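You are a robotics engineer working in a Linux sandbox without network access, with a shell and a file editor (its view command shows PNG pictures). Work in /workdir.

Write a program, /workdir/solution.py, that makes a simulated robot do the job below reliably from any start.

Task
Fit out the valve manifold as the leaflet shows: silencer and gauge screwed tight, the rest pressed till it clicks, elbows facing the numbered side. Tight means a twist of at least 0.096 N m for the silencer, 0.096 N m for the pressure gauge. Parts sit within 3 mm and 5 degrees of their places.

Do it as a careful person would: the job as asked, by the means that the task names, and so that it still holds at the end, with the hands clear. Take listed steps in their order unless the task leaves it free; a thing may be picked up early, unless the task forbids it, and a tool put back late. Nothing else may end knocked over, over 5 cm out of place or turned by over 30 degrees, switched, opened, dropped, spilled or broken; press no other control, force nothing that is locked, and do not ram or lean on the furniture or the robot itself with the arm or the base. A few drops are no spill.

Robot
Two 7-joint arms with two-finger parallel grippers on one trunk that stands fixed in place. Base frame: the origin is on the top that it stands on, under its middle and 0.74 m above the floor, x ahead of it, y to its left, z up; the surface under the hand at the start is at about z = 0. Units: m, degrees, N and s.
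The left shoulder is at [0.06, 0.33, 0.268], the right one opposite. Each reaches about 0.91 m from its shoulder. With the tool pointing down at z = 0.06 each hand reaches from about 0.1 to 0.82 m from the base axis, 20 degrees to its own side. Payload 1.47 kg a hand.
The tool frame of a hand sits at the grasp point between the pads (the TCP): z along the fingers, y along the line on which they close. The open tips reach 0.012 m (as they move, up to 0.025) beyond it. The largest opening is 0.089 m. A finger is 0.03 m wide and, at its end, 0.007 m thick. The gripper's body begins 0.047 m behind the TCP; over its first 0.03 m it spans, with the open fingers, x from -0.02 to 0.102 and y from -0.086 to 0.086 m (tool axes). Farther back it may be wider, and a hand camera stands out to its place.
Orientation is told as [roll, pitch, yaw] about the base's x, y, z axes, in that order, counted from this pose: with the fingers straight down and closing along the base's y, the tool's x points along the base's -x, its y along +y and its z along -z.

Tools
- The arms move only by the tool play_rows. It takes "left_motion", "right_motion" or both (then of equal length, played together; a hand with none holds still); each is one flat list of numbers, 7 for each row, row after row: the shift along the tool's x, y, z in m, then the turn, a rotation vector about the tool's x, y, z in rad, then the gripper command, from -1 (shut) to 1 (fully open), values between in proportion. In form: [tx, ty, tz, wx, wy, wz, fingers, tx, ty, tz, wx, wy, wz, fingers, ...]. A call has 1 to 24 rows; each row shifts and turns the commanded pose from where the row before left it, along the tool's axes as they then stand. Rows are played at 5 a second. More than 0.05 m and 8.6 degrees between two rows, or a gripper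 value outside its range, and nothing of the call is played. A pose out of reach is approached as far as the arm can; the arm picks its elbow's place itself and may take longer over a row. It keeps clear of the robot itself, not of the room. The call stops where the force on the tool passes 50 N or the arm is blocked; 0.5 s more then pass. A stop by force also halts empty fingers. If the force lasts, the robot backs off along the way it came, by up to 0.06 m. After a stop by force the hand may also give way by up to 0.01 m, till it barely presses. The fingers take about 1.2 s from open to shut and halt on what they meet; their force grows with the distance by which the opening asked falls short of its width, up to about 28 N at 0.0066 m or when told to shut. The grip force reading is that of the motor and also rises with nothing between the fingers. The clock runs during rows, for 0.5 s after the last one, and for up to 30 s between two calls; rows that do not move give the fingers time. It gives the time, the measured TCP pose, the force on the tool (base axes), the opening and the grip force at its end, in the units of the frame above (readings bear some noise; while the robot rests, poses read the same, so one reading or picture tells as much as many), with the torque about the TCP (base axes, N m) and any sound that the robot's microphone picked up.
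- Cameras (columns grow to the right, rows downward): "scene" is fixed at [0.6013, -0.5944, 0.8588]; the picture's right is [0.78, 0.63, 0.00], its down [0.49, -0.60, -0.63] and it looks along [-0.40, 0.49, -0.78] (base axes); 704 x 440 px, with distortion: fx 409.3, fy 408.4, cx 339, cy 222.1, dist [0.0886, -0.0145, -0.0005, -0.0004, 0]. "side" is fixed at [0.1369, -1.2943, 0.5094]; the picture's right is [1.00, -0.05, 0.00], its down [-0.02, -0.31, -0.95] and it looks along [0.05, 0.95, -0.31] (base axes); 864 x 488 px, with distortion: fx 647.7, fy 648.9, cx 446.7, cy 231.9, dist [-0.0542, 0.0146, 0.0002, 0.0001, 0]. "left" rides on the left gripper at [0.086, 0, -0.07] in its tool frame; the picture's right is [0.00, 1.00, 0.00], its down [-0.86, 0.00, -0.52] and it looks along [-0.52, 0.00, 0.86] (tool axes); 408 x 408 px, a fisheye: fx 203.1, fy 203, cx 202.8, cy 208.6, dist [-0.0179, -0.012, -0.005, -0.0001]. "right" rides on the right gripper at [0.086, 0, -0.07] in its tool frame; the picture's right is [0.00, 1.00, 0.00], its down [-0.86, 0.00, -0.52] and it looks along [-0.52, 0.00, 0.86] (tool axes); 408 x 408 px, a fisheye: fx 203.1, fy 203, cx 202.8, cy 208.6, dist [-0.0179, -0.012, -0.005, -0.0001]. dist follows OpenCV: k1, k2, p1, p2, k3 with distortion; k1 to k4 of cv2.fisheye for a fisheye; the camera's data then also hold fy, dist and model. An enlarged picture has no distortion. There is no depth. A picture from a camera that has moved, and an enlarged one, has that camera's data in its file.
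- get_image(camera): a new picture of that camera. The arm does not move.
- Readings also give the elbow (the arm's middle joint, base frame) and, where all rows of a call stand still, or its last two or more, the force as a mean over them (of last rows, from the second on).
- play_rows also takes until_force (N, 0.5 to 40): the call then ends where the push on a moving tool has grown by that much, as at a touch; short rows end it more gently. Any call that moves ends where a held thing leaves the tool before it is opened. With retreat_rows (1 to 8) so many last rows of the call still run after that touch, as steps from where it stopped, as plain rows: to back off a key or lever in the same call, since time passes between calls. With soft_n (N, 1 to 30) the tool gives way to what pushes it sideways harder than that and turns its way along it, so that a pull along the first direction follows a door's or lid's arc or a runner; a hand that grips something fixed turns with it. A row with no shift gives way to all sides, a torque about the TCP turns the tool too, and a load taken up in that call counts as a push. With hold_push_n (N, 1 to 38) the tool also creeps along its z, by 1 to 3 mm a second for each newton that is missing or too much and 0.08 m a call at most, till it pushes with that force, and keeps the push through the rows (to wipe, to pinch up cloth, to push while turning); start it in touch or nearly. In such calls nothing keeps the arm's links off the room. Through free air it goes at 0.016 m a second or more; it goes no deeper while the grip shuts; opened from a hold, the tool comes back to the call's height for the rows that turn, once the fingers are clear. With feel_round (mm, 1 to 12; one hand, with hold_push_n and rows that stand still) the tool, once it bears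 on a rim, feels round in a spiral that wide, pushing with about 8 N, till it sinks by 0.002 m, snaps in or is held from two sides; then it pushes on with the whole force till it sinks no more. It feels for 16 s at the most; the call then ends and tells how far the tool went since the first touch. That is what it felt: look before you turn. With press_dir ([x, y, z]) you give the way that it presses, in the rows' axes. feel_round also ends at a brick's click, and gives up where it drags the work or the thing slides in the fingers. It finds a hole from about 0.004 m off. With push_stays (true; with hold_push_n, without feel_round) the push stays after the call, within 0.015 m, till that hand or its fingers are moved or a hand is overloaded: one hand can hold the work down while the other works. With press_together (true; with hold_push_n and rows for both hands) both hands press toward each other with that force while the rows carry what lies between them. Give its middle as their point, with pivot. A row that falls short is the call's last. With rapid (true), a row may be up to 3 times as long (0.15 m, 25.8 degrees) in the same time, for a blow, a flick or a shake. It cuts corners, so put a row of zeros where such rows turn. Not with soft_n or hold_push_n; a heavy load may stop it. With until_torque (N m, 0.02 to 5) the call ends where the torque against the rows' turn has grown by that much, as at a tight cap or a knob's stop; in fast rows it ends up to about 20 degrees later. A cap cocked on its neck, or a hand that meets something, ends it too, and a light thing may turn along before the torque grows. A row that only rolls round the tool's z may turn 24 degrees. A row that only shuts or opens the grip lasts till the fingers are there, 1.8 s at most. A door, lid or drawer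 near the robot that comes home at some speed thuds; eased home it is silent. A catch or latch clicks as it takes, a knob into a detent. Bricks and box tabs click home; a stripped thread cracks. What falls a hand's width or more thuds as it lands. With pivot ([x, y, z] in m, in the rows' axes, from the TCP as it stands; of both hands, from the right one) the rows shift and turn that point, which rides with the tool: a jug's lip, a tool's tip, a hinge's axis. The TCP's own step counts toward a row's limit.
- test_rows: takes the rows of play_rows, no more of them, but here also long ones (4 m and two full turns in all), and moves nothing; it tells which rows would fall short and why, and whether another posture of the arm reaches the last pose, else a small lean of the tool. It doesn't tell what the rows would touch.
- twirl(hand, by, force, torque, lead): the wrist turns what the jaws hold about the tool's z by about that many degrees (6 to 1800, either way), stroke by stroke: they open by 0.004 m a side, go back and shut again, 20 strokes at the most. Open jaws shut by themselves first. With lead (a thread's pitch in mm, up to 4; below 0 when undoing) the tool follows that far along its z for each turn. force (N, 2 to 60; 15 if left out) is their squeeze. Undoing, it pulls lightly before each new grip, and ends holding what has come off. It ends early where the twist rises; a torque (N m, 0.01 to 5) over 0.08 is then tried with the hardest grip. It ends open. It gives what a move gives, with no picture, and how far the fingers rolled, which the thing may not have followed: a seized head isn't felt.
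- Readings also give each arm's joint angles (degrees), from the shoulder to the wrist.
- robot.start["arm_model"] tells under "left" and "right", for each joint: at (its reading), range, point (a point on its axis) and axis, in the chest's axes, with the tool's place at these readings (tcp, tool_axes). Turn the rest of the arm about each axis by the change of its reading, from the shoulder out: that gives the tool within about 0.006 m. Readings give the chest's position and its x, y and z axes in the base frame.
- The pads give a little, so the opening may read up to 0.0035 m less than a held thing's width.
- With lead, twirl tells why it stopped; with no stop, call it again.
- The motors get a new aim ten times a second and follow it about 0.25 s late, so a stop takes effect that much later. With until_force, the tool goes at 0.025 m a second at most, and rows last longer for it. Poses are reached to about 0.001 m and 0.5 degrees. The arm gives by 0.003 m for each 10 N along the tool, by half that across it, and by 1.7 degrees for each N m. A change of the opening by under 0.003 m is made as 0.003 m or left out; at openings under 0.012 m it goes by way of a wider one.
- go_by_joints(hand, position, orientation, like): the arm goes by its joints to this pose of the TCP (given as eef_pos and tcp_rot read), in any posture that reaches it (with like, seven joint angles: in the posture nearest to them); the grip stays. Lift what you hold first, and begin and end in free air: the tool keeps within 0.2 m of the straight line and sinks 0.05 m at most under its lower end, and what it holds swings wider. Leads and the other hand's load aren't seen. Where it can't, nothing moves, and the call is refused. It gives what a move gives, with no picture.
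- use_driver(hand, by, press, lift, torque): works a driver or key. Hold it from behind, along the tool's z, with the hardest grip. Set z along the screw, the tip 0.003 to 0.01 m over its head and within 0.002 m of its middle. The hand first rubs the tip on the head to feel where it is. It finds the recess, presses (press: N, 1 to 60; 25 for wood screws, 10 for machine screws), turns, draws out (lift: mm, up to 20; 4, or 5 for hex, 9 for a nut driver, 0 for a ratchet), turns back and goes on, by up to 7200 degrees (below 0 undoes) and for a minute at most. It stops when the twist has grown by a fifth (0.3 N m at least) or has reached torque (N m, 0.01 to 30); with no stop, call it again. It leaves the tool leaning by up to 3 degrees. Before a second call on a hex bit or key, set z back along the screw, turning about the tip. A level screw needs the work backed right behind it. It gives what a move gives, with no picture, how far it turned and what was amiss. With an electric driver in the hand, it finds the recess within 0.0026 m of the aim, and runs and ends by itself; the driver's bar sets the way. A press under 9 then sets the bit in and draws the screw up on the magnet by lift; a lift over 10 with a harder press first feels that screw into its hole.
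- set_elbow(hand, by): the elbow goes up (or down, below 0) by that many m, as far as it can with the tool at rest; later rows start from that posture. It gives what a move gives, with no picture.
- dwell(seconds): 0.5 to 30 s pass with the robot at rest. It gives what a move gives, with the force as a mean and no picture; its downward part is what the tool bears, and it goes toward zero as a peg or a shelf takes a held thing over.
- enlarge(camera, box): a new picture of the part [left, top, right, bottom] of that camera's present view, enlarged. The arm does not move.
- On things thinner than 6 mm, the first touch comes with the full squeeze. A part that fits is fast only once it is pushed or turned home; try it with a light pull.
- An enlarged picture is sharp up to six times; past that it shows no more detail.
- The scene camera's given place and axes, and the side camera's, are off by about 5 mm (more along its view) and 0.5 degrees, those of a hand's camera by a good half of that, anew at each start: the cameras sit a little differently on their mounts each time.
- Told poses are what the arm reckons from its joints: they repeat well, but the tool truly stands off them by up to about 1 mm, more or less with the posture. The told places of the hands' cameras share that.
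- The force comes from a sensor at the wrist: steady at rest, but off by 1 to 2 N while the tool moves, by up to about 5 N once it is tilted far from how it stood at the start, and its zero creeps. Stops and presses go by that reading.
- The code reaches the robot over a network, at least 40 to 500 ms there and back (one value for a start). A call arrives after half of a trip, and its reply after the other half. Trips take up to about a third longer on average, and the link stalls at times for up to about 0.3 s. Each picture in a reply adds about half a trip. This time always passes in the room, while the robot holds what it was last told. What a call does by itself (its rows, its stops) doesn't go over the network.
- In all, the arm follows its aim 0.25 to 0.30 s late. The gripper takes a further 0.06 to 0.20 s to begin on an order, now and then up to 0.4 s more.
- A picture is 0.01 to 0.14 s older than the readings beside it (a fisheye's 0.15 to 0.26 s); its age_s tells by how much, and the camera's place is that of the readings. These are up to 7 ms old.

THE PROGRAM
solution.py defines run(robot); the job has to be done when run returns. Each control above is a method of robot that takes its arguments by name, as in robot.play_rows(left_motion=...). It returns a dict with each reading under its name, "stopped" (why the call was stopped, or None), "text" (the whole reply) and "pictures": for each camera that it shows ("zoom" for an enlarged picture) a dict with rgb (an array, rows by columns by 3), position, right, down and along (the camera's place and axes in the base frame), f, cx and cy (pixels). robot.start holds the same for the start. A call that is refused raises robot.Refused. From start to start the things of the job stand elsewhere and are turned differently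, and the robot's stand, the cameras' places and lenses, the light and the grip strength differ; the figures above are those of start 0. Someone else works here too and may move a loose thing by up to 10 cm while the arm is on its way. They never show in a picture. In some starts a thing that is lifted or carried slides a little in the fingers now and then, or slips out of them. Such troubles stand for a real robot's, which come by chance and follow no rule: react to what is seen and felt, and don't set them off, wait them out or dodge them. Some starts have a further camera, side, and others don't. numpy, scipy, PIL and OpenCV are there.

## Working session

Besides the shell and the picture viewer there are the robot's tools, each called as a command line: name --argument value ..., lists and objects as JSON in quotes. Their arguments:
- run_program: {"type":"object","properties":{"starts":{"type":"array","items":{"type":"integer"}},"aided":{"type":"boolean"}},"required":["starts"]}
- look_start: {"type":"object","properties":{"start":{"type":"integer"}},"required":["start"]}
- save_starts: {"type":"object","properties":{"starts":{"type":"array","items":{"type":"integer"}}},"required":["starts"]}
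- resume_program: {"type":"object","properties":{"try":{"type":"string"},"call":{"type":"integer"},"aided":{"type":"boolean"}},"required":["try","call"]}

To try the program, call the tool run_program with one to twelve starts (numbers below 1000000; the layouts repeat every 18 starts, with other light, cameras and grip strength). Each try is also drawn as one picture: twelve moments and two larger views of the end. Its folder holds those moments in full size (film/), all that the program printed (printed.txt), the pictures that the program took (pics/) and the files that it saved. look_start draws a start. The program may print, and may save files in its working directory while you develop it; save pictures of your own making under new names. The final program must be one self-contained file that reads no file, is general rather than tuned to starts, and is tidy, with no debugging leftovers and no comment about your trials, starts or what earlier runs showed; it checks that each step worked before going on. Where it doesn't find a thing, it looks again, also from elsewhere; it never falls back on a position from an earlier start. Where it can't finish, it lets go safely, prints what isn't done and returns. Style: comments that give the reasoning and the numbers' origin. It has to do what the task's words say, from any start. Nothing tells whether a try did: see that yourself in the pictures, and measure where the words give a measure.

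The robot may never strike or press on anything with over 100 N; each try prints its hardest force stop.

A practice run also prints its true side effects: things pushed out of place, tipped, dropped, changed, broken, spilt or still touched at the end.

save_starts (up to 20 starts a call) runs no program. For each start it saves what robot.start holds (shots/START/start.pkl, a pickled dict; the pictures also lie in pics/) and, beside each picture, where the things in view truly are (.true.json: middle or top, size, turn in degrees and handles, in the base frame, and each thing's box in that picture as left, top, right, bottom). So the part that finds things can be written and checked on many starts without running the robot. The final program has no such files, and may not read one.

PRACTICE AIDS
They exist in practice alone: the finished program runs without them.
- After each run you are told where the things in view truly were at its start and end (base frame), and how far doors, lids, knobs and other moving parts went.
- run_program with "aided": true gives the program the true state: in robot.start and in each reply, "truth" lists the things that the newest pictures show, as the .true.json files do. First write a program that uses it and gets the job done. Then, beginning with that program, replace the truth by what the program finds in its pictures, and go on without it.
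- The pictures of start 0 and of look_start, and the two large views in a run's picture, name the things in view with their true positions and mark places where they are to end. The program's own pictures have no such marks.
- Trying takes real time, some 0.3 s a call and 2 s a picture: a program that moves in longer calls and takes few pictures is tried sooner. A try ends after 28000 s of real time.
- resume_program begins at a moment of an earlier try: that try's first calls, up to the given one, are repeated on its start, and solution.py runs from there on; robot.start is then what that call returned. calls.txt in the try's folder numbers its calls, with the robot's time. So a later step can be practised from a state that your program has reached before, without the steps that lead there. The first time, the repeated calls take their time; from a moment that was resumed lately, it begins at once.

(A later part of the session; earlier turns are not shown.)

```bash
cd /workdir; cat dev/p6_world.py dev/p7_find.py
```

```text
# ---------------------------------------------------------------- the bench

class Thing:
    """A part with its pose, the way that it rests and how well the pictures bore it out."""

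    def __init__(self, kind, T, down=-Z, score=1.0):
        self.kind, self.pose, self.down, self.score = kind, T, down, score

    @property
    def middle(self):
        return apply(self.pose, self.kind.middle)

    @property
    def points(self):
        return apply(self.pose, self.kind.skin)

    def overlaps(self, other):
        """Whether a third of one of the two lies within 4 mm of the other."""
        if np.linalg.norm(self.middle - other.middle) > 0.08:
            return False
        near = cdist(self.points[::5, :2], other.points[::5, :2]) < 4 * MM
        return max(near.any(0).mean(), near.any(1).mean()) > 1 / 3


class Heights:
    """The height of whatever stands on the table, for each square millimetre."""

    CORNER, SHAPE = np.array([-200, -1000]), (1100, 2000)

    def __init__(self, z=None):
        self.z = np.zeros(self.SHAPE, np.float32) if z is None else z.copy()

    def cells(self, points):
        ij = np.rint(np.asarray(points)[..., :2] / MM).astype(int) - self.CORNER
        return tuple(np.moveaxis(np.clip(ij, 0, np.array(self.SHAPE) - 1), -1, 0))

    def at(self, points):
        return self.z[self.cells(points)]

    def add(self, solids, T):
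        for solid in solids:
            i, j = self.cells(apply(T, solid.points))
            grid = np.mgrid[i.min():i.max() + 1, j.min():j.max() + 1].reshape(2, -1)
            ground = np.c_[(grid.T + self.CORNER) * MM, np.zeros(grid.shape[1])]
            sky = apply(inv(T), ground.mean(0) + 100 * Z)  # so far up that its rays are all but plumb
            enter, leave = solid.crossing(sky, apply(inv(T), ground) - sky)
            self.z[tuple(grid)] = np.maximum(self.z[tuple(grid)], np.where(enter < leave, 100 * (1 - enter), 0))
        return self

    def fits(self, T, points):
        """Whether points of a frame at T all stay above what stands there."""
        points = apply(T, points)
        return bool(np.all(points[:, 2] >= self.at(points)))


class Bench:
    """What stands where."""

    def __init__(self, shoulders):
        self.manifold, self.loose, self.fitted = None, [], []
        # The robot itself: a foot, a bracket and a leaning pole in the middle, and the arms' columns.
        self.robot = [lathe(STEEL, [(0, 104), (60, 104)]), box(DARK, (-120, 80), (-28, 28), (90, 122)),
                      box(DARK, (-120, 15), (-20, 20), (0, 500))] \
            + [lathe(STEEL, profile, (x / MM, y / MM, 0)) for x, y, _ in shoulders
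               for profile in ([(0, 128), (14, 128)], [(0, 100), (400, 100)])]
        self.fixed = Heights().add(self.robot, np.eye(4))
        self.top = None  # the cells of the table where a part can lie

    def place(self, millimetres):
        return self.manifold @ shift(*np.array(millimetres) * MM)

    def standing(self):
        """The manifold and all on it, as (solids, pose)."""
        return [(FLANGES + HOLDER + MANIFOLD + PEGS, self.manifold)] \
            + [(thing.kind.solids, thing.pose) for thing in self.fitted]

    def heights(self, without=None):
        heights = Heights(self.fixed.z)
        for thing in self.fitted + self.loose:
            if thing is not without:
                heights.add(thing.kind.solids, thing.pose)
        return heights

    def enter(self, thing):
        """Add a loose part. Two that overlap are the same seen twice, and the better sight counts."""
        same = [other for other in self.loose if thing.overlaps(other)]
        if thing.score > max([0.1] + [other.score for other in same]):
            self.loose = [other for other in self.loose if other not in same] + [thing]


class Chart:
    """A picture's colour classes redrawn on the table's plane, a pixel to the millimetre."""

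    def __init__(self, view, width):
        self.view, self.lens = view, view.camera[:3, 3]
        # Beyond 55 degrees from the plumb line things hide one another and grow too coarse.
        around = np.mgrid[-1:1:150j, -1:1:150j].reshape(2, -1).T
        around = around[np.hypot(*around.T) < 1] * 1.43 * self.lens[2] + self.lens[:2]
        around = around[view.inside(view.pixels(np.c_[around, np.zeros(len(around))]))] / MM
        self.corner = np.floor(around.min(0)).astype(int)
        size = np.ceil(np.ptp(around, axis=0) / 4).astype(int)
        ground = self.ground(np.moveaxis(np.mgrid[:4 * size[0], :4 * size[1]], 0, -1))
        uv = view.pixels(ground)
        classes = view.classes(view.smooth)
        self.classes = np.concatenate([view.sample(uv, classes[..., k:k + 4].copy()) for k in (0, 4)], -1)
        origin = view.eye.mount[:3, 3]
        rays = apply(inv(view.tool), ground[2::4, 2::4].reshape(-1, 3)) - origin
        hidden = np.zeros(len(rays), bool)
        for solid in hand_solids(width):
            enter, leave = solid.crossing(origin, rays)
            hidden |= (enter < leave) & (enter > 0.05 * MM / self.lens[2]) & (solid.distance(origin[None]) > 0.01)
        hidden = cv2.dilate(hidden.reshape(size).astype(np.uint8), np.ones((3, 3))).repeat(4, 0).repeat(4, 1)
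        self.seen = view.inside(uv) & (hidden == 0) \
            & (np.linalg.norm(ground - self.lens, axis=-1) < 1.74 * self.lens[2])

    def ground(self, ij, z=0.0):
        """The points at height z that these pixels show."""
        points = np.concatenate([(ij + self.corner) * MM, np.zeros(np.shape(ij)[:-1] + (1,))], -1)
        return points + (self.lens - points) * z / self.lens[2]

    def pixels(self, points):
        rays = points - self.lens
        return (self.lens[:2] - rays[..., :2] * self.lens[2] / np.minimum(rays[..., 2:], -0.02)) / MM - self.corner

    def shows(self, thing):
        ij = np.rint(self.pixels(thing.points)).astype(int)
        return bool(np.all((ij >= 0) & (ij < self.seen.shape))) and self.seen[tuple(ij.T)].mean() > 0.9

    def paint(self, image, solids, T, corner=(0, 0)):
        """Draw the solids' classes, the far ones first and the marks that face the camera last."""
        lens = apply(inv(T), self.lens)
        for solid in sorted(solids, key=lambda s: (s.mark, 0 if s.mark else -np.linalg.norm(s.middle - lens))):
            if not solid.mark or lens[2] > solid.middle[2]:
                ji = (self.pixels(apply(T, solid.points)) - corner)[:, ::-1]
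                cv2.fillConvexPoly(image, cv2.convexHull(np.rint(ji * 8).astype(np.int32)), solid.colour, shift=3)
        return image


def reframe(image, corner, new_corner, new_shape):
    """An image of the table, cut or padded to another window."""
    return cv2.warpAffine(image.astype(np.float32), np.c_[np.eye(2), (corner - new_corner)[::-1]], new_shape[::-1])


def halved(image):
    high, wide = image.shape[0] // 2, image.shape[1] // 2
    return cv2.resize(image[:2 * high, :2 * wide].astype(np.float32), (wide, high), interpolation=cv2.INTER_AREA)


def grown(mask, by):
    """A mask widened by so many pixels."""
    return cv2.distanceTransform((~mask).astype(np.uint8), cv2.DIST_L2, 5) <= by


def opened(mask, across):
    """What is left of a mask where a disc that wide (px) fits into it."""
    return grown(~grown(~mask, across / 2), across / 2 + 1)


# ---------------------------------------------------------------- finding things

def refit(solids, T, about, views, sigma, reaches, screens=()):
    """The pose near T that fits the pictures best, and the share of the outlines found.

    sigma: how far it may be off along and round the axes of the frame `about` (mm, degrees).
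    """
    def place(x):
        return about @ twist(x) @ inv(about) @ T

    x, share = fit([(view, solids, lambda x, C=inv(view.camera): C @ place(x),
                     [(others, inv(view.camera) @ S) for others, S in screens]) for view in views],
                   np.r_[np.array(sigma[:3]) * MM, np.radians(sigma[3:])], reaches)
    return place(x), share


def refit_swung(solids, T, pinch, axis, view, sigma, screens):
    """Refit a held part; where that goes badly, also as if it had swung between the pads."""
    best = (T, 0.0)
    for swing in (0, 8, -8, 16, -16, 25, -25):
        if best[1] < 0.6:
            start = pinch @ turn(axis, swing) @ inv(pinch) @ T
            found, share = refit(solids, start, pinch, [view], sigma, (16, 10, 6, 3, 2), screens)
            best = max(best, (found, share - 0.1 * bool(swing)), key=lambda result: result[1])
    return best


def find_manifold(charts):
    """The manifold's pose from its light top with five dark gaskets, or None."""
    found = []
    for chart in charts:
        contrast = halved(chart.seen * (chart.classes[..., LIGHT] - chart.classes[..., DARK]))
        contrast = cv2.copyMakeBorder(contrast, *[60] * 4, cv2.BORDER_CONSTANT)
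        for yaw in range(-20, 21, 4):
            T = shift(*chart.lens[:2], MANIFOLD_TOP) @ turn(Z, yaw)
            middle = chart.pixels(T[:3, 3])
            drawn = chart.paint(np.zeros((280, 440), np.uint8), MANIFOLD[1:], T, middle - (140, 220))[::2, ::2]
            pattern = (drawn == LIGHT) - 4.0 * (drawn == DARK) - 0.5 * (drawn == MAT)
            match = cv2.matchTemplate(contrast, pattern.astype(np.float32), cv2.TM_CCORR)
            at = 2 * (np.array(np.unravel_index(match.argmax(), match.shape)) + (70, 110) - 60)
            found.append((match.max(), pose(T[:3, :3], chart.ground(at, MANIFOLD_TOP))))
    T = max(found, key=lambda f: f[0])[1]
    T, share = refit(MANIFOLD[1:], T, T, [chart.view for chart in charts],
                     (10, 10, 0.5, 0.1, 0.1, 3), (8, 5, 3, 2))
    return T if share > 0.5 else None


def lay_out(bench, charts):
    """Enter the manifold, the extent of the mat and the large things on it: leaflet, bin and carton.

    Each of those is taken to rise from its near edge as the leaflet does, at 60 degrees and to 0.27 m.
    """
    bench.fixed.add(*bench.standing()[0])
    mat = np.max([reframe(chart.seen * chart.classes[..., MAT], chart.corner, Heights.CORNER, Heights.SHAPE)
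                  for chart in charts], 0)
    mat = opened(mat > 0.5, 25)  # the leaflet's green print is narrower
    _, labels, stats, _ = cv2.connectedComponentsWithStats(mat.astype(np.uint8))
    table = np.zeros(Heights.SHAPE, np.uint8)
    outline = cv2.findNonZero((labels == 1 + stats[1:, 4].argmax()).astype(np.uint8))
    cv2.fillConvexPoly(table, cv2.convexHull(outline), 1)
    large = opened(~mat & ~grown(bench.fixed.z > 0, 25), 90)  # wider than a few parts side by side
    large[:bench.fixed.cells(bench.place((100, 0, 0))[:3, 3])[0]] = False
    large = grown(large, 20) & ~mat & (table > 0)  # the disc had rounded the corners
    rise = np.minimum(0.015 + 1.73 * MM * np.cumsum(large, 0), 0.27)
    bench.fixed.z = np.maximum(bench.fixed.z, (np.cumsum(large, 0) > 0) * rise).astype(np.float32)
    bench.top = (table > 0) & ~grown(np.cumsum(large, 0) > 0, 4)


def best_match(chart, gain, window, kind, at):
    """The pose of that kind of part that accounts for most of a window of the chart."""
    colours = sorted({solid.colour for solid in kind.solids})
    gain = halved(gain[window][..., colours])
    best = (0, None)
    for rank, down in enumerate(kind.rests):
        for yaw in [0] if kind.round and abs(down[2]) == 1 else range(0, 360, 12):
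            T = kind.resting(down, yaw, at)
            outline = chart.pixels(apply(T, kind.points))
            corner = np.floor(outline.min(0))
            drawn = chart.paint(np.zeros(np.ceil(outline.max(0) - corner).astype(int) + 2, np.uint8),
                                kind.solids, T, corner)
            pattern = halved(drawn[..., None] == colours)
            if np.any(np.greater(pattern.shape, gain.shape)):
                continue
            match = 4 * cv2.matchTemplate(gain, pattern, cv2.TM_CCORR)
            total = match.max() * (1 - 0.02 * rank)  # where two fit alike, the usual rest wins
            if total > best[0]:
                found = 2 * np.array(np.unravel_index(match.argmax(), match.shape)) + [w.start for w in window]
                level = apply(T, kind.middle)[2]
                by = chart.ground(found, level) - chart.ground(corner, level)
                best = (total, Thing(kind, moved(T, by), down, match.max() / np.count_nonzero(drawn)))
    return best


def find_parts(chart, bench, kinds):
    """Enter the loose parts of these kinds that a chart shows, but for those already well known.

    Wherever it differs from the bare bench, the part is put that explains most of the
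    difference, and so on until nothing is left. Then each outline is fitted to the picture.
    """
    expected = np.zeros(chart.seen.shape, np.uint8)
    for solids, T in bench.standing():
        chart.paint(expected, solids, T)
    known = chart.paint(np.zeros_like(expected), bench.robot, np.eye(4))
    for thing in bench.loose:
        if thing.score > 0.5:
            chart.paint(known, thing.kind.solids, thing.pose)
    usable = chart.seen & (reframe(bench.top, Heights.CORNER, chart.corner, chart.seen.shape) > 0) \
        & ~grown(known > 0, 5) \
        & ~opened((chart.classes[..., MAT] < 0.5) & ~grown(expected > 0, 4) & chart.seen, 80)  # an arm in view
    explained = np.take_along_axis(chart.classes, expected[..., None], -1)
    # Blur eats into a part's edges, so a pixel that fails to match counts less than one that does.
    gain = (chart.classes - explained) * usable[..., None]
    gain[gain < 0] *= 0.6
    left = opened(usable & (explained[..., 0] < 0.5), 5)
    while True:
        count, labels, stats, middles = cv2.connectedComponentsWithStats(left.astype(np.uint8))
        label = 1 + stats[1:, 4].argmax() if count > 1 else 0
        if not label or stats[label, 4] < 120:
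            return
        blob = labels == label
        j, i, wide, high = stats[label, :4]
        window = np.s_[max(i - 35, 0):i + high + 35, max(j - 35, 0):j + wide + 35]
        at = chart.ground(middles[label, ::-1], 0.01) * (1, 1, 0)
        for level in (0.022, MANIFOLD_TOP):  # a part that fell may lie on the holder or the manifold
            above = chart.ground(middles[label, ::-1], level + 0.007)
            if abs(bench.fixed.at(above) - level) < 0.009:
                at = above * (1, 1, 0) + level * Z
        area = chart.classes[blob].sum(0)
        total, thing = max([best_match(chart, gain, window, kind, at) for kind in kinds
                            if area[kind.colours].sum() > kind.least] + [(0, None)], key=lambda match: match[0])
        if total < 80:
            left &= ~blob
            continue
        taken = grown(chart.paint(np.zeros_like(expected), thing.kind.solids, thing.pose) > 0, 2)
        left &= ~(taken if (taken & blob).any() else blob)
        gain[taken] = np.minimum(gain[taken], 0)
        if thing.score > 0.35:
            scale = chart.view.data["f"] * MM / np.linalg.norm(thing.middle - chart.lens)  # pixels per mm
            thing.pose, share = refit(thing.kind.solids, thing.pose, shift(*thing.middle), [chart.view],
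                                      (4, 4, 0.3, 1, 1, 10), np.maximum(scale * np.array([4, 2, 1, 0.5]), 2),
                                      bench.standing()[:1])
            thing.score *= share
            bench.enter(thing)
```

```bash
cd /workdir; cat dev/p8_plan.py dev/log.py dev/lib.py dev/sub.py dev/t_find.py; ls runs; cat dev/RESUME
```

```text
# ---------------------------------------------------------------- plans

CORNERS = np.array([(-1, -1, 0), (-1, 1, 0), (1, -1, 0), (1, 1, 0)])
BACK = 0.06  # a grasp begins and ends this far back along the fingers
# An arm with nothing to do waits high over its own end of the table, with its upper arm upright.
PARKING = {hand: ([0.335, 0.735 * side, 0.3], [0, 0, 90 * side]) for hand, side in SIDE.items()}
PARKED = {hand: tool_pose(*PARKING[hand]) for hand in HANDS}


class Grasp:
    """The tool's pose in a part's frame, from that of the fingertips, and the part's width there."""

    def __init__(self, fingertips, width):
        self.tool, self.width = fingertips @ shift(z=-tips(width)), width


def taking(kind, spin=0):
    """The grasp that fits a part: from above, with the camera behind it unless spun."""
    x, z, width = kind.take
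    return Grasp(frame(-Z, X, (x, 0, z)) @ turn(Z, spin), width)


def giving(thing):
    """The grasp on a part that lies on its side which leaves its top to the other hand."""
    z, width = thing.kind.give
    depth = min((thing.kind.points @ thing.down).max() - 1.5 * MM, 8.5 * MM)
    return Grasp(frame(thing.down, -Z, thing.down * depth + Z * z), width)


def loose_grasps(thing):
    """Any grasps good enough to shift a part, the best first.

    Good ones meet the part on two opposite patches that do not lie at the edge of the pads.
    """
    skin, found = apply(thing.pose, thing.kind.skin), []
    along = thing.pose[:3, :3] @ (X if abs(thing.pose[2, 0]) < 0.5 else Y)
    for spin, lean, lift in itertools.product(range(0, 360, 15), (0, 15, -15, 30, -30), (1.5, 6.5)):
        R = frame(-Z, along) @ turn(Z, spin) @ turn(Y, lean)
        rise = skin[:, 2].min() + (lift + 14 * math.sin(math.radians(abs(lean)))) * MM
        R[:3, 3] = thing.middle + R[:3, 2] * (rise - thing.middle[2]) / R[2, 2]
        points = apply(inv(R), skin) / MM
        for offset in (0, 7, -7, 14, -14, 21, -21):
            x, y, z = (points - (offset, 0, 0)).T
            sure, maybe = (np.abs(x) < 13) & (z < -2), (np.abs(x) < 17) & (z < 0.5)
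            if sure.sum() < 10 or not 6 < np.ptp(y[maybe]) < 76:
                continue
            low, high = y[maybe].min(), y[maybe].max()
            patches = [np.c_[x, z][maybe & (np.abs(y - face) < 0.5)] for face in (low, high)]
            overlap = np.minimum(*[p.max(0) for p in patches]) - np.maximum(*[p.min(0) for p in patches])
            doubt = high - low - np.ptp(y[sure])
            if overlap.min() > -1.5 and doubt < 2:
                cost = doubt + abs(offset) / 10 + abs(lean) / 15 + lift / 5 - min(overlap.max(), 10) / 5
                tip = inv(thing.pose) @ R @ shift(offset * MM, (low + high) / 2 * MM)
                found.append((cost, Grasp(tip, (high - low) * MM)))
    return [grasp for _, grasp in sorted(found, key=lambda f: f[0])]


class Plan:
    """Which hand picks a part and how; then it is fitted by `fitter`, or put down as `aside`."""

    def __init__(self, hand, grasp, opening, fitter=None, aside=None):
        self.hand, self.grasp, self.opening, self.fitter, self.aside = hand, grasp, opening, fitter, aside


class Planner:
    """Chooses grasps and ways that keep clear of all that is known to stand on the bench."""

    def __init__(self, arms, bench):
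        self.arms, self.bench = arms, bench
        trunk = np.linspace((-0.02, 0, 0.3), (-0.02, 0, 0.6), 7)
        self.others = {hand: np.vstack([trunk, arms[other].spine(arms[other].joints(PARKED[other]))])
                       for hand, other in OTHER.items()}
        self.barred = {hand: [] for hand in HANDS}  # poses that the arm has turned out not to reach

    def reaches(self, hand, T, folded=False):
        """Whether the joints allow the pose, 0.125 m (two links' radii) off the trunk and the other arm."""
        arm = self.arms[hand]
        q = arm.joints(T)
        wrist = apply(T, (0, 0, -0.2))
        return q is not None and arm.allows(q, folded) and cdist(arm.spine(q), self.others[hand]).min() > 0.125 \
            and all(np.linalg.norm(wrist - apply(bad, (0, 0, -0.2))) > 0.02 for bad in self.barred[hand])

    def opening(self, hands, T, width, heights):
        """The first of these hands that can come to T along its fingers, and its opening; or None."""
        for play, margin in ((12, 4), (9, 2), (6, 1)):
            opening = min(width + play * MM, WIDEST)
            cloud = hand_cloud(round(opening / MM), margin)
            if all(heights.fits(T @ shift(z=-back), cloud) for back in (0, 0.01, 0.03, BACK)):
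                return next(((hand, opening) for hand in hands
                             if self.reaches(hand, T) and self.reaches(hand, T @ shift(z=-BACK))), None)
        return None

    def fitting(self, hand, kind, grasp, seat, heights):
        """The part's pose at its seat, spun if it is round, where this hand can bring it there; or None."""
        cloud = hand_cloud(round(grasp.width / MM) + 10, 2)
        spun = math.degrees(math.atan2(grasp.tool[1, 0], grasp.tool[0, 0]))
        for spin in np.array([0, 45, -45]) - spun if kind.round else (0,):
            place = seat @ turn(Z, spin)
            T = place @ grasp.tool
            if heights.fits(T, cloud) and all(self.reaches(hand, moved(T, Z * up), kind.thread) for up in (0, BACK)):
                return place
        return None

    def direct(self, thing, seat, heights):
        """A plan that gets the part from where it lies to its seat in one go, or None."""
        kind = thing.kind
        hands = sorted(HANDS, key=lambda hand: -SIDE[hand] * thing.middle[1])
        if thing.pose[2, 2] > 0.5:
            spins = sorted(range(0, 360, 30 if kind.round else 180),
                           key=lambda spin: -taking(kind, spin).tool[:3, 0] @ thing.pose[2, :3].round(1))
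            for spin, hand in itertools.product(spins, hands):
                grasp = taking(kind, spin)
                way = self.opening([hand], thing.pose @ grasp.tool, grasp.width, heights)
                if way and self.fitting(hand, kind, grasp, seat, heights) is not None:
                    return Plan(hand, grasp, way[1], fitter=hand)
        elif abs(thing.down[1]) == 1:
            grasp = giving(thing)
            givers = (hand for hand in hands
                      if self.fitting(OTHER[hand], kind, taking(kind), seat, heights) is not None)
            way = self.opening(givers, thing.pose @ grasp.tool, grasp.width, heights)
            if way:
                return Plan(way[0], grasp, way[1], fitter=OTHER[way[0]])
        return None

    def room(self, points, heights):
        """How far the bare mat stretches round each point."""
        bare = (heights.z < MM) & self.bench.top
        return cv2.distanceTransform(bare.astype(np.uint8), cv2.DIST_L2, 5)[heights.cells(points)] * MM

    def spots(self, near, heights):
        """Free places on the mat, the nearest first; room counts up to 70 mm, half a hand."""
        grid = np.mgrid[0.12:0.5:0.02, -0.5:0.51:0.02, 0:1].reshape(3, -1).T
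        room = self.room(grid, heights)
        order = np.argsort(np.linalg.norm(grid - near, axis=1) - 20 * np.minimum(room, 0.07))
        spots = []
        for spot in grid[order][room[order] > 0.042]:
            if all(np.linalg.norm(spot - other) > 0.09 for other in spots):
                spots.append(spot)
        return spots

    def detour(self, thing, seat, heights):
        """A plan that shifts the part to a place from which it has a direct one, or None."""
        hands = sorted(HANDS, key=lambda hand: -SIDE[hand] * thing.middle[1])
        goals, spots = {}, self.spots(thing.middle, heights)
        ways = ((grasp, self.opening(hands, thing.pose @ grasp.tool, grasp.width, heights))
                for grasp in loose_grasps(thing))
        for grasp, (hand, opening) in itertools.islice(((g, way) for g, way in ways if way), 12):
            for k, spot in enumerate(spots):
                for yaw in range(0, 360, 60):
                    aside = Thing(thing.kind, thing.kind.resting(thing.down, yaw, spot), thing.down)
                    if (k, yaw) not in goals:
                        # The plan from there must also hold if the part lands 8 mm off.
                        goals[k, yaw] = all(self.direct(Thing(aside.kind, moved(aside.pose, off), aside.down),
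                                                        seat, heights) for off in 8 * MM * CORNERS)
                    if goals[k, yaw] and self.opening([hand], moved(aside.pose, Z * MM) @ grasp.tool,
                                                      grasp.width, heights):
                        return Plan(hand, grasp, opening, aside=aside)
        return None

    def plan(self, thing, seat):
        heights = self.bench.heights(without=thing)
        return self.direct(thing, seat, heights) or self.detour(thing, seat, heights)

    def laying(self, hand, load, width, near):
        """An upright pose in which the hand can leave its load on the mat."""
        heights = self.bench.heights()
        lowest = max(load.points[:, 2].max(), tips(width) + MM)
        for spot, yaw in itertools.product(self.spots(near, heights), (180, 90, -90, 0)):
            T = tool_pose(spot + lowest * Z, (0, 0, yaw))
            if self.opening([hand], T, width, heights):
                return T
        raise Trouble(f"there is no free place for the {load.kind.name}")

    def meeting(self, giver, taker_on_giver):
        """The giver's pose for a handover, where the hands meet at right angles, each leaning by 45 degrees.

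        It is low and over open mat, so that a part which slips stays where it can be picked up.
        """
        heights, side = self.bench.heights(), SIDE[giver]
        sites = np.mgrid[0.3:0.47:0.04, -0.32:0.33:0.08, 0.09:0.16:0.03].reshape(3, -1).T
        cost = sites[:, 2] + 0.1 * np.abs(sites[:, 1]) - np.minimum(self.room(sites, self.bench.fixed), 0.12)
        for site in sites[np.argsort(cost)]:
            T = frame((0, -side, -1), np.array((0, side, -1)), site)
            poses = [(hand, P @ shift(z=-back)) for back in (0, BACK)
                     for hand, P in ((giver, T), (OTHER[giver], T @ taker_on_giver))]
            if all(heights.fits(moved(P, -0.02 * Z), hand_cloud(round(WIDEST / MM), 12)) and self.reaches(hand, P)
                   for hand, P in poses):
                return T
        raise Trouble("there is no room for the hands to meet")

    def lookouts(self, hand, point, like):
        """Upright poses that show a point from close by, those most like a given pose first."""
        heights, cloud = self.bench.heights(), hand_cloud(round(WIDEST / MM), 10)
        for spin, (aside, up) in itertools.product((0, 30, -30, 60, -60, 90, -90, 135, -135, 180),
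                                                   ((0, 0.09), (0, 0.12), (0.06, 0.14), (0.1, 0.15), (-0.1, 0.1))):
            T = frame(-Z, like[:3, 0], point + up * Z) @ turn(Z, spin) @ shift(aside)
            if heights.fits(moved(T, -0.01 * Z), cloud) and self.reaches(hand, T):
                yield T

    def route(self, hand, start, roll, goal, width, load):
        """Up, across and down: the lowest way with 15 mm to spare.

        It goes across by the joints, which takes the wrist's roll round the side that has no
        stop. Where that would brush something, the arm draws in or stretches on the way.
        """
        arm, heights = self.arms[hand], self.bench.heights()
        for margin, level, drawn in itertools.product((12, 1), (0, 0.13, 0.16, 0.2, 0.3), (0, 15, -15, 30, 45)):
            cloud = np.vstack([hand_cloud(round(width / MM), margin)] + ([load.points[::4]] if load else []))
            ends = [moved(T, Z * max(level - T[2, 3], 0)) for T in (start, goal)]
            first, last = (arm.joints(T) for T in ends)
            if first is None or last is None:
                continue
            first[6] += 360 * round((roll - first[6]) / 360)
            across = []
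            for part in np.linspace(0, 1, int(np.abs(last - first).max()) + 3)[1:-1]:
                bend = np.array([0, -1, 0, 1, 0, 0, 0]) * drawn * math.sin(math.pi * part)
                across.append(arm.forward(first + (last - first) * part + bend)[0])
                across[-1][2, 3] = ends[0][2, 3] + (ends[1][2, 3] - ends[0][2, 3]) * part
            if all(heights.fits(moved(T, -0.015 * Z), cloud) for T in across):
                # A row that stands still at each corner keeps the arm from cutting it.
                return straight(start, ends[0]) + ends[:1] + paced(ends[:1] + across + ends[1:]) \
                    + ends[1:] + straight(ends[1], goal)
        raise Trouble(f"the {hand} hand has no free way to {goal[:3, 3].round(2)}")


import pickle,time,traceback
np.set_printoptions(suppress=True,linewidth=200)
LOG={'views':[],'marks':[]}; N=[0]; VERBOSE=True
_call=Body.call
def _c(self,control,**a):
    N[0]+=1
    r=_call(self,control,**a); lines=r['text'].split('\n')
    far=[l for l in lines if 'out of reach' in l and control=='play_rows']
    touch='until_force' in a and r['stopped'] and 'changed by' in r['stopped']
    if control=='twirl' or 'hold_push_n' in a or (r['stopped'] and not touch) or r.get('heard') or far:
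        LOG.setdefault('texts',[]).append((N[0],r['text']))
        h=a.get('hand') or [h for h in HANDS if h+'_motion' in a][0]
        extra=[l for l in lines if not l.startswith(('t:','left_','right_','chest','stopped in','heard','stops so')) and 'joints allow' not in l]
        print('   #%d'%N[0],(r['stopped'] or '').split('; the comm')[0].split('hand): ')[-1],'|',r.get('heard',''),'|',' '.join(extra).replace('tool went since the first touch','went'))
    return r
Body.call=_c
_pic=Body.picture
def _p(self,hand,box=None):
    v=_pic(self,hand,box); F=FIT[0]
    who=[f.name for f in traceback.extract_stack() if f.name in('survey','look','hand_over','aim','insert','seated','inspect')][-1:]
    LOG['views'].append(dict(n=N[0],h=hand,who=who and who[0],pic=v.data,tool=v.tool,tools={h:self.tool(h) for h in HANDS},w={h:self.width(h) for h in HANDS},
        mount=v.eye.mount,load={h:l and (l.kind.name,l.pose) for h,l in F.load.items()},manifold=F.bench.manifold,fitted=[(t.kind.name,t.pose) for t in F.bench.fitted],
        loose=[(t.kind.name,t.pose,t.down,t.score) for t in F.bench.loose],truth=self.state.get('truth')))
    return v
Body.picture=_p
def _wrap(name,show):
    f=getattr(Fitter,name)
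    def g(self,*a,**k):
        n=N[0]; r=f(self,*a,**k); s=show(self,r,*a)
        if s: print('#%d-%d'%(n,N[0]),name,s)
        return r
    setattr(Fitter,name,g)
_wrap('survey',lambda s,r:' '.join('%s%.1f'%(t.kind.name[:3],t.score) for t in s.bench.loose))
_wrap('look',lambda s,r,h,t,l:'%s %s -> %s'%(h,t.kind.name,r and ('%s %.2f'%((r.middle*1000).round(1),r.score))))
_wrap('pick',lambda s,r,t,p:'w %.1f of %.1f %s'%(s.body.width(p.hand)*1000,p.grasp.width*1000,'aside' if p.aside else ''))
_wrap('insert',lambda s,r,h,seat:'%s t=%.0f'%(h,s.body.state['t']))
FIT=[None]
class _Proxy:
    def __init__(s,robot,start): s._r=robot; s.start=start
    def __getattr__(s,k): return getattr(s._r,k)
def _resumed(robot):
    import glob
    run,n=open('/workdir/dev/RESUME').read().split(); n=int(n); N[0]=n
    D=pickle.load(open(glob.glob('/workdir/runs/%s*/log.pkl'%run)[-1],'rb')); K={k.name:k for k,_,_ in STEPS}
    F=Fitter(_Proxy(robot,D['start'])); F.body.state.update(robot.start); LOG['start']=D['start']
    for h,e in F.body.eyes.items(): e.mount=D['mounts'][h]; e.mat=D['mats'][h]; F.body.asked[h]=F.body.width(h)
    first=[v for v in D['views'] if v['who']=='survey' and v['pic'].get('model')=='fisheye'][:8]; LOG['views']+=first
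    v=([v for v in D['views'] if v['n']>n]+D['views'][-1:])[0]; B=F.bench; B.manifold=v['manifold']; F.surveys=1
    lay_out(B,[Chart(View(w['pic'],w['tool'],F.body.eyes[w['h']]),WIDEST) for w in first])
    B.fitted=[Thing(K[k],T) for k,T in v['fitted']]; B.loose=[Thing(K[k],T,d,s) for k,T,d,s in v['loose']]
    return F
def run(robot):
    LOG['start']=dict(robot.start); t=time.process_time()
    try:
        FIT[0]=_resumed(robot) if robot.start['t']>1 else Fitter(robot); FIT[0].work()
    except Exception: print('#%d'%N[0],''.join(traceback.format_exc().splitlines(True)[-7:]))
    if FIT[0]: LOG['mounts']={h:e.mount for h,e in FIT[0].body.eyes.items()}; LOG['mats']={h:e.mat for h,e in FIT[0].body.eyes.items()}
    pickle.dump(LOG,open('log.pkl','wb')); print('cpu %.0f'%(time.process_time()-t))
import glob,pickle,sys,time,json
src=''.join(open(f).read() for f in sorted(glob.glob('/workdir/dev/p[0-9]*.py')))
exec(compile(src,'sol','exec'))
def L(f): return pickle.load(open(f,'rb'))
def survey(s,run='*'):
    D=L(glob.glob(f'/workdir/runs/{run}_start{s}/survey.pkl')[-1]); st=D['start']
    eyes={h:Eye(st['pictures'][h],tool_pose(st[h+'_eef_pos'],st[h+'_tcp_rot'])) for h in HANDS}
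    V={(v['h'],v['tag']):View(v['pic'],pose(v['pose'][1],v['pose'][0]),eyes[v['h']]) for v in D['views']}
    return D,eyes,V
PAL=np.array([[60,110,80],[0,0,0],[255,255,255],[255,0,0],[0,255,0],[0,0,255],[255,180,0]],np.float32)
def overlay(view,solids,T,screens=(),k=2,im=None,reach=3):
    if im is None: im=cv2.resize(np.clip(255*(view.rgb/255)**0.75,0,255).astype(np.uint8),None,fx=k,fy=k,interpolation=cv2.INTER_CUBIC)
    P,N,C=rims(view,solids,T,screens)
    if len(P):
        uv=view.pixels(P,T); off,st=edges(view,uv,N,C,reach)
        for a,o,s in zip(uv,off,st):
            cv2.circle(im,tuple(((a+0.5)*k-0.5).round().astype(int).tolist()),1,(255,255,0) if abs(o)<1.5 and s>0.1 else (255,0,255),-1)
    return im
def sheet(ims,cols,f='/tmp/a.png',scale=1):
    h=max(i.shape[0] for i in ims); w=max(i.shape[1] for i in ims); n=-(-len(ims)//cols)
    W=np.zeros((h*n,w*cols,3),np.uint8)
    for k,i in enumerate(ims): W[k//cols*h:k//cols*h+i.shape[0],k%cols*w:k%cols*w+i.shape[1]]=i
    cv2.imwrite(f,cv2.resize(W,None,fx=scale,fy=scale,interpolation=cv2.INTER_AREA)[...,::-1])
KIND={k.name:k for k,_,_ in STEPS}
def logged(run):
    D=L(glob.glob(f'/workdir/runs/{run}*/log.pkl')[-1]); st=D['start']
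    eyes={h:Eye(st['pictures'][h],tool_pose(st[h+'_eef_pos'],st[h+'_tcp_rot'])) for h in HANDS} if 'left' in st['pictures'] and 'right' in st['pictures'] else None
    for h,e in eyes.items(): e.mount=D['mounts'][h]; e.mat=D['mats'][h]
    for v in D['views']: v['view']=View(v['pic'],v['tool'],eyes[v['h']])
    return D,{v['n']:v for v in D['views']}
def show(v,k=1): return cv2.resize(np.clip(255*(v.rgb/255)**0.75,0,255).astype(np.uint8),None,fx=k,fy=k,interpolation=cv2.INTER_CUBIC)
def bench_of(D,v):
    B=Bench([Arm(D['start'],h).shoulder for h in HANDS]); B.manifold=v['manifold']
    lay_out(B,[Chart(w['view'],WIDEST) for w in D['views'][:10] if w['who']=='survey' and w['pic'].get('model')=='fisheye'])
    B.fitted=[Thing(KIND[n],T) for n,T in v['fitted']]; B.loose=[Thing(KIND[n],T,d,s) for n,T,d,s in v['loose']]
    return B
def classmap(v):
    c=v.classes(v.smooth)[...,:7]; return (c@PAL/np.maximum(c.sum(-1,keepdims=True),1)).astype(np.uint8)
def sub(f,a,b):
    f='/workdir/dev/'+f; s=open(f).read(); assert s.count(a)==1,(f,a,s.count(a)); open(f,'w').write(s.replace(a,b))
exec(open('/workdir/dev/lib.py').read())
np.set_printoptions(suppress=True,linewidth=150)
KINDS=list(dict.fromkeys(k for k,_,_ in STEPS))
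def world(s):
    D,eyes,V=survey(s); st=D['start']
    for h,e in eyes.items(): e.calibrate(V[h,'fingers'],0.0888)
    t=time.time(); charts=[Chart(v,0.0888) for (h,tag),v in V.items() if tag[0]=='s']; t1=time.time()
    B=Bench([Arm(st,h).shoulder for h in HANDS]); B.manifold=find_manifold(charts); t2=time.time()
    lay_out(B,charts); t3=time.time()
    return D,charts,B,(t1-t,t2-t1,t3-t2)
def truth(s): 
    out={}
    for f in glob.glob(f'/workdir/shots/{s%18}/pics/*.true.json'):
        for t in json.load(open(f))['things']: out[t['name'],tuple(np.round(t['centre'],2))]=t
    return list(out.values())
def plans(D,B):
    P=Planner({h:Arm(D['start'],h) for h in HANDS},B)
    for kind,place,where in STEPS:
        seat=B.place(place); t=time.time()
        c=sorted([th for th in B.loose if th.kind is kind],key=lambda th:-th.score)
        if not c: print('   ',kind.name,'MISSING'); continue
        th=c[0]; p=P.plan(th,seat)
        if p is None: print('   ',kind.name,th.middle.round(3),'NO PLAN %.1fs'%(time.time()-t))
        elif p.aside or time.time()-t>1:
            T=th.pose@p.grasp.tool
            print('   ',kind.name,th.middle.round(3),p.hand,'w %.0f/%.0f'%(p.grasp.width*1000,p.opening*1000),'lean %.0f'%np.degrees(np.arccos(-T[2,2].clip(-1,1))),'tip',(apply(p.grasp.tool,(0,0,tips(p.grasp.width)))*1000).round(),p.aside and p.aside.middle.round(2),'%.1fs'%(time.time()-t))
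        B.loose.remove(th); B.fitted.append(Thing(kind,seat))
if __name__=='__main__':
  for s in map(int,sys.argv[1:]):
    D,charts,B,tt=world(s); t=time.time(); TR=truth(s)
    for c in charts: find_parts(c,B,KINDS)
    print('==',s,(B.manifold[:3,3]*1000).round(1),np.round(tt,1),round(time.time()-t,1))
    out=[];bad=[]
    for th in B.loose:
        tr=min(TR,key=lambda t:np.linalg.norm(th.middle-t['centre'])); d=np.linalg.norm(th.middle-tr['centre'])
        ok=d<0.012 and th.kind.name.split()[-1] in tr['name']
        if ok: out.append('%s %.2f %.0fmm r%d'%(th.kind.name[:3],th.score,d*1000,[i for i,r in enumerate(th.kind.rests) if r is th.down][0]))
        else: bad.append('%s %.2f %s'%(th.kind.name,th.score,th.middle[:2].round(2)))
    print('  ',len(out),'|'.join(out)); print('   FALSE',bad)
    print('   MISSED',[(t['name'],t['centre']) for t in TR if t['name']!='leaflet' and min(np.linalg.norm(th.middle-t['centre']) for th in B.loose)>0.012])
    plans(D,B)
002_start1
003_start1
004_start1
005_start1
006_start9
007_start9
008_start20
008_start25
008_start26
008_start27
008_start32
008_start33
009_start45
009_start63
011_start53
012_start46
012_start47
012_start48
012_start50
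012_start51
013_start18
014_start18
015_start18
016_start18
017_start19
018_start19
019_start19
020_start19
019 242
```

```bash
cd /workdir; ls runs/020_start19; cat runs/020_start19/printed.txt | cut -c1-220; cat runs/019_start19/printed.txt | cut -c1-220 | head -150
```

```text
calls.txt
film
film.png
log.pkl
pics
printed.txt
solution.py
#242-244 look left elbow -> [170.2  75.    7. ] 0.49
#244-249 pick w 8.0 of 8.0 
   pass 0.62 0.4 0.1 [ 1.1 -0.   0. ] [ 0.46 -0.01  0.08]
   aim 0.75 0.80 [ 0.3 -0.1 -0.6] [ 0.1 -0.8  0.1] [-0.1 -0.6 -0.1]
   #270  |  | 
   left over 8 {} [0.3 1.  1.4]
   #271  |  | 
   left over 14 {} [0.3 1.  1.3]
   #272  |  | 
   left over 20 {} [0.3 1.  1.1]
   #273  | snap | 
   left over 28 {} [-0.7  0.5 -0.4]
#264-277 insert right t=586
#277-280 look right elbow -> [ 546.4 -317.1    7. ] 0.52
#280-288 pick w 8.0 of 8.0 
   pass 0.63 0.0 -0.4 [-6.  -0.1 -0.3] [0.46 0.34 0.08]
   aim 0.75 0.80 [-1.2 -0.2 -0.3] [-0.3 -0.3 -0.1] [-0.2 -0.1 -0.1]
   #312  |  | 
   left over 8 {} [ 0.5 -0.4  1.3]
   #313  |  | 
   left over 14 {} [ 0.6 -0.4  1.2]
   #314  |  | 
   left over 20 {} [ 0.6 -0.5  1.1]
   #315  | snap | 
   left over 28 {} [0.5 0.  0.2]
#306-319 insert left t=668
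#319-322 look left elbow -> [ 203.1 -365.6    7. ] 0.50
#322-329 pick w 28.8 of 28.8 aside
#336-338 look left elbow -> [ 201.1 -361.1    7. ] 0.43
#338-345 pick w 8.0 of 8.0 
   pass 0.61 0.7 1.2 [ 1.5 -0.   0.2] [ 0.46 -0.02  0.08]
   aim 0.72 0.76 [ 0.3 -0.1 -0.5] [-0.1 -0.3 -0. ] [-0.4 -0.3 -0.1]
   #370  |  | 
   left over 8 {} [0.1 0.3 1.1]
   #371  |  | 
   left over 14 {} [0.2 0.4 1.1]
   #372  |  | 
   left over 20 {} [0.2 0.5 0.8]
   #373  | snap | 
   left over 28 {} [-0.2  0.1 -0.4]
#363-377 insert right t=789
#377-379 look right elbow -> [457.  -46.1   7. ] 0.49
#379-386 pick w 8.0 of 8.0 
   pass 0.32 0.0 0.0 [ 4.4 -0.   0.1] [0.46 0.33 0.08]
   aim 0.67 0.91 [-0.2 -0.2 -0. ] [-0.2 -0.8 -0. ] [-0.  -0.3 -0.1]
   #408  |  | 
   left over 8 {} [ 0.5  0.1 13.5]
   #409 it sank and bears again, or is held from two sides |  | the left went: [-0.0008, 0.001, -0.0123]
   left over 14 {'feel_round': 4} [ 0.  -0.1  1.4]
   #410  |  | 
   left over 14 {} [ 0.4 -0.3  1.1]
   #411  |  | 
   left over 20 {} [ 0.4 -0.4  1. ]
   #412  | snap | 
   left over 28 {} [ 0.4 -0.2  0.1]
#401-416 insert left t=866
#416-418 look left stopper -> [203.2  20.1   7.4] 0.76
#418-424 pick w 14.0 of 14.8 aside
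#431-433 look left stopper -> [158.7  60.3   7.4] 0.79
#433-439 pick w 8.0 of 8.0 
   pass 0.83 0.6 -0.2 [ 0.1 -0.   0. ] [0.46 0.07 0.08]
   aim 0.60 0.90 [-0.2  0.1 -0.2] [0.  0.7 0. ] [-0.5 -0.2 -0. ]
   #465  |  | 
   left over 8 {} [-0.2  0.3  0. ]
   #466  |  | 
   left over 14 {} [-0.2  0.3 -0.2]
   #467  |  | 
   left over 20 {} [ 0.3  0.5 -0.7]
   #468  | snap | 
   left over 28 {} [ 1.1 -0.  -4.3]
#455-471 insert right t=981
#471-475 look left silencer -> [164.1 -42.6   9.7] 0.71
#475-480 pick w 19.1 of 18.5 
   pass 0.84 0.5 0.9 [-1.9  0.2 -0. ] [0.46 0.07 0.08]
   aim 0.88 0.65 [-0.5 -0.2 -0.2] [-0.6  0.3 -0. ] [ 0.  -0.2  0. ]
   #502  |  | 
   left over 8 {} [ 0.1 -0.1  4.4]
   #503  |  | fingers rolled: 1060.0 strokes: 7
   left over [1.1 0.6 1.3]
   #505 the twist at the wrist rose to the torque asked for |  | fingers rolled: 10.0 strokes: 2 stopped: the twist at the wrist rose to the torque asked for
   left over [ 0.2 -0.2  0.7]
   #507 the twist at the wrist rose to the torque asked for |  | fingers rolled: 1.0 strokes: 2 stopped: the twist at the wrist rose to the torque asked for
   left over [ 0.7 -0.3  0.5]
#496-511 insert right t=1156
#511-513 look right gauge -> [ 409.7 -131.2   19.8] 0.49
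#513-518 pick w 40.0 of 40.0 
   aim 0.55 0.62 [-1.3 -0.  -1.5] [ 0.   2.2 -0. ] [ 0.3 -0.  -0.1]
   #524  |  | 
   left over 8 {} [0.4 1.1 7.5]
   #525 it sank and bears again, or is held from two sides |  | the right went: [-0.0017, -0.0014, -0.004]
   left over 8 {'feel_round': 4} [-1.1  0.3  3.5]
   #526  |  | fingers rolled: 1020.0 strokes: 7
   left over [2.7 2.3 0.5]
   #528 the twist at the wrist rose to the torque asked for |  | fingers rolled: 30.0 strokes: 2 stopped: the twist at the wrist rose to the torque asked for
   left over [ 1.4 -0.   1. ]
   #530 the twist at the wrist rose to the torque asked for |  | fingers rolled: 1.0 strokes: 2 stopped: the twist at the wrist rose to the torque asked for
   left over [1.5 0.1 1.1]
#518-534 insert right t=1305
cpu 18
#227-230 look left blanking plate -> [456.9 457.6   8.9] 0.53
#230-235 pick w 20.0 of 20.0 
   aim 0.77 0.48 [-0.7  0.2 -0.8] [-0.   0.4  0.1] [-0.   0.7 -0. ]
   #239 it sank and bears again, or is held from two sides | snap | the left went: [-0.0005, -0.0003, -0.0067] stops so far: 1, the hardest at 50 N
   left over [-0.5 -0.2 -1.2]
#235-242 insert left t=508
#242-244 look left elbow -> [170.4  74.8   7.1] 0.47
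#244-251 pick w 8.0 of 8.0 
   pass 0.66 [0.4 0.3 1.1] [0.1 0.  0.1]
   aim 0.71 0.80 [ 0.6 -0.  -0.8] [ 0. -1.  0.] [ 0.1 -0.2 -0.1]
   #272  |  | the right went: [0.0, -0.0008, 0.0] stops so far: 1, the hardest at 50 N
   left over [ 0.4 -0.4  1.5]
#265-276 insert right t=590
#276-278 look right elbow -> [ 546.6 -317.1    7. ] 0.53
#278-285 pick w 8.0 of 8.0 
   pass 0.13 [ 0.1  3.4 -0.9] [5.3 0.  0. ]
elbow in port 2: the left hand met something on its way to the elbow
   #298  | thud | stops so far: 1, the hardest at 50 N
#302-322 survey elb0.4 elb0.2 elb0.1 gau0.7 elb0.6 sto0.7 sil0.8 elb0.1 gau0.1 elb0.5
#322-324 look right elbow -> [456.8 -45.9   7. ] 0.51
#324-331 pick w 8.0 of 8.0 
   pass 0.63 [ 0.2 -0.7 -0.3] [-0.1 -0.   0.4]
   aim 0.78 0.82 [ 0.2 -0.1  0. ] [-0.2 -0.6 -0.1] [-0.2 -0.  -0. ]
   #352 it sank and bears again, or is held from two sides | snap | the left went: [-0.001, -0.0002, -0.0012] stops so far: 1, the hardest at 50 N
   left over [0.7 0.3 0.2]
#346-355 insert left t=756
#355-358 look left elbow -> [ 203.1 -365.8    7. ] 0.50
#358-365 pick w 28.8 of 28.8 aside
#372-374 look left elbow -> [ 199.5 -360.6    7. ] 0.45
#374-381 pick w 8.0 of 8.0 
   pass 0.54 [ 0.2  0.6 -0.4] [ 0.2 -0.   0.1]
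   aim 0.69 0.73 [-0.5 -0.3 -0.8] [-0.2 -0.4 -0.1] [-0.1 -0.2 -0.1]
   #406 it sank and bears again, or is held from two sides | snap | the right went: [0.0002, -0.0006, -0.0137] stops so far: 1, the hardest at 50 N
   left over [ 0.5 -0.3  0.2]
#399-409 insert right t=861
elbow in port 5: no grasp is free on the elbow
#413-433 survey gau0.6 elb0.2 elb0.2 sil0.9 sto0.7 elb0.2 elb0.1
elbow in port 5: no grasp is free on the elbow
#437-464 survey gau0.6 elb0.1 sil0.8 sto0.7 elb0.1 elb0.2
elbow in port 5: no grasp is free on the elbow
#468-488 survey elb0.2 gau0.7 sto0.7 sil0.8 gau0.1
elbow in port 5: no grasp is free on the elbow
#492-512 survey gau0.6 elb0.2 elb0.3 sil0.9 sto0.7 elb0.1
elbow in port 5: no grasp is free on the elbow
#516-539 survey elb0.2 gau0.6 elb0.2 elb0.2 sil0.6 sto0.7 elb0.1
elbow in port 5: no grasp is free on the elbow
#543-567 survey elb0.1 elb0.2 gau0.7 elb0.1 sto0.7 elb0.2 sil0.8 gau0.1
cpu 83
```

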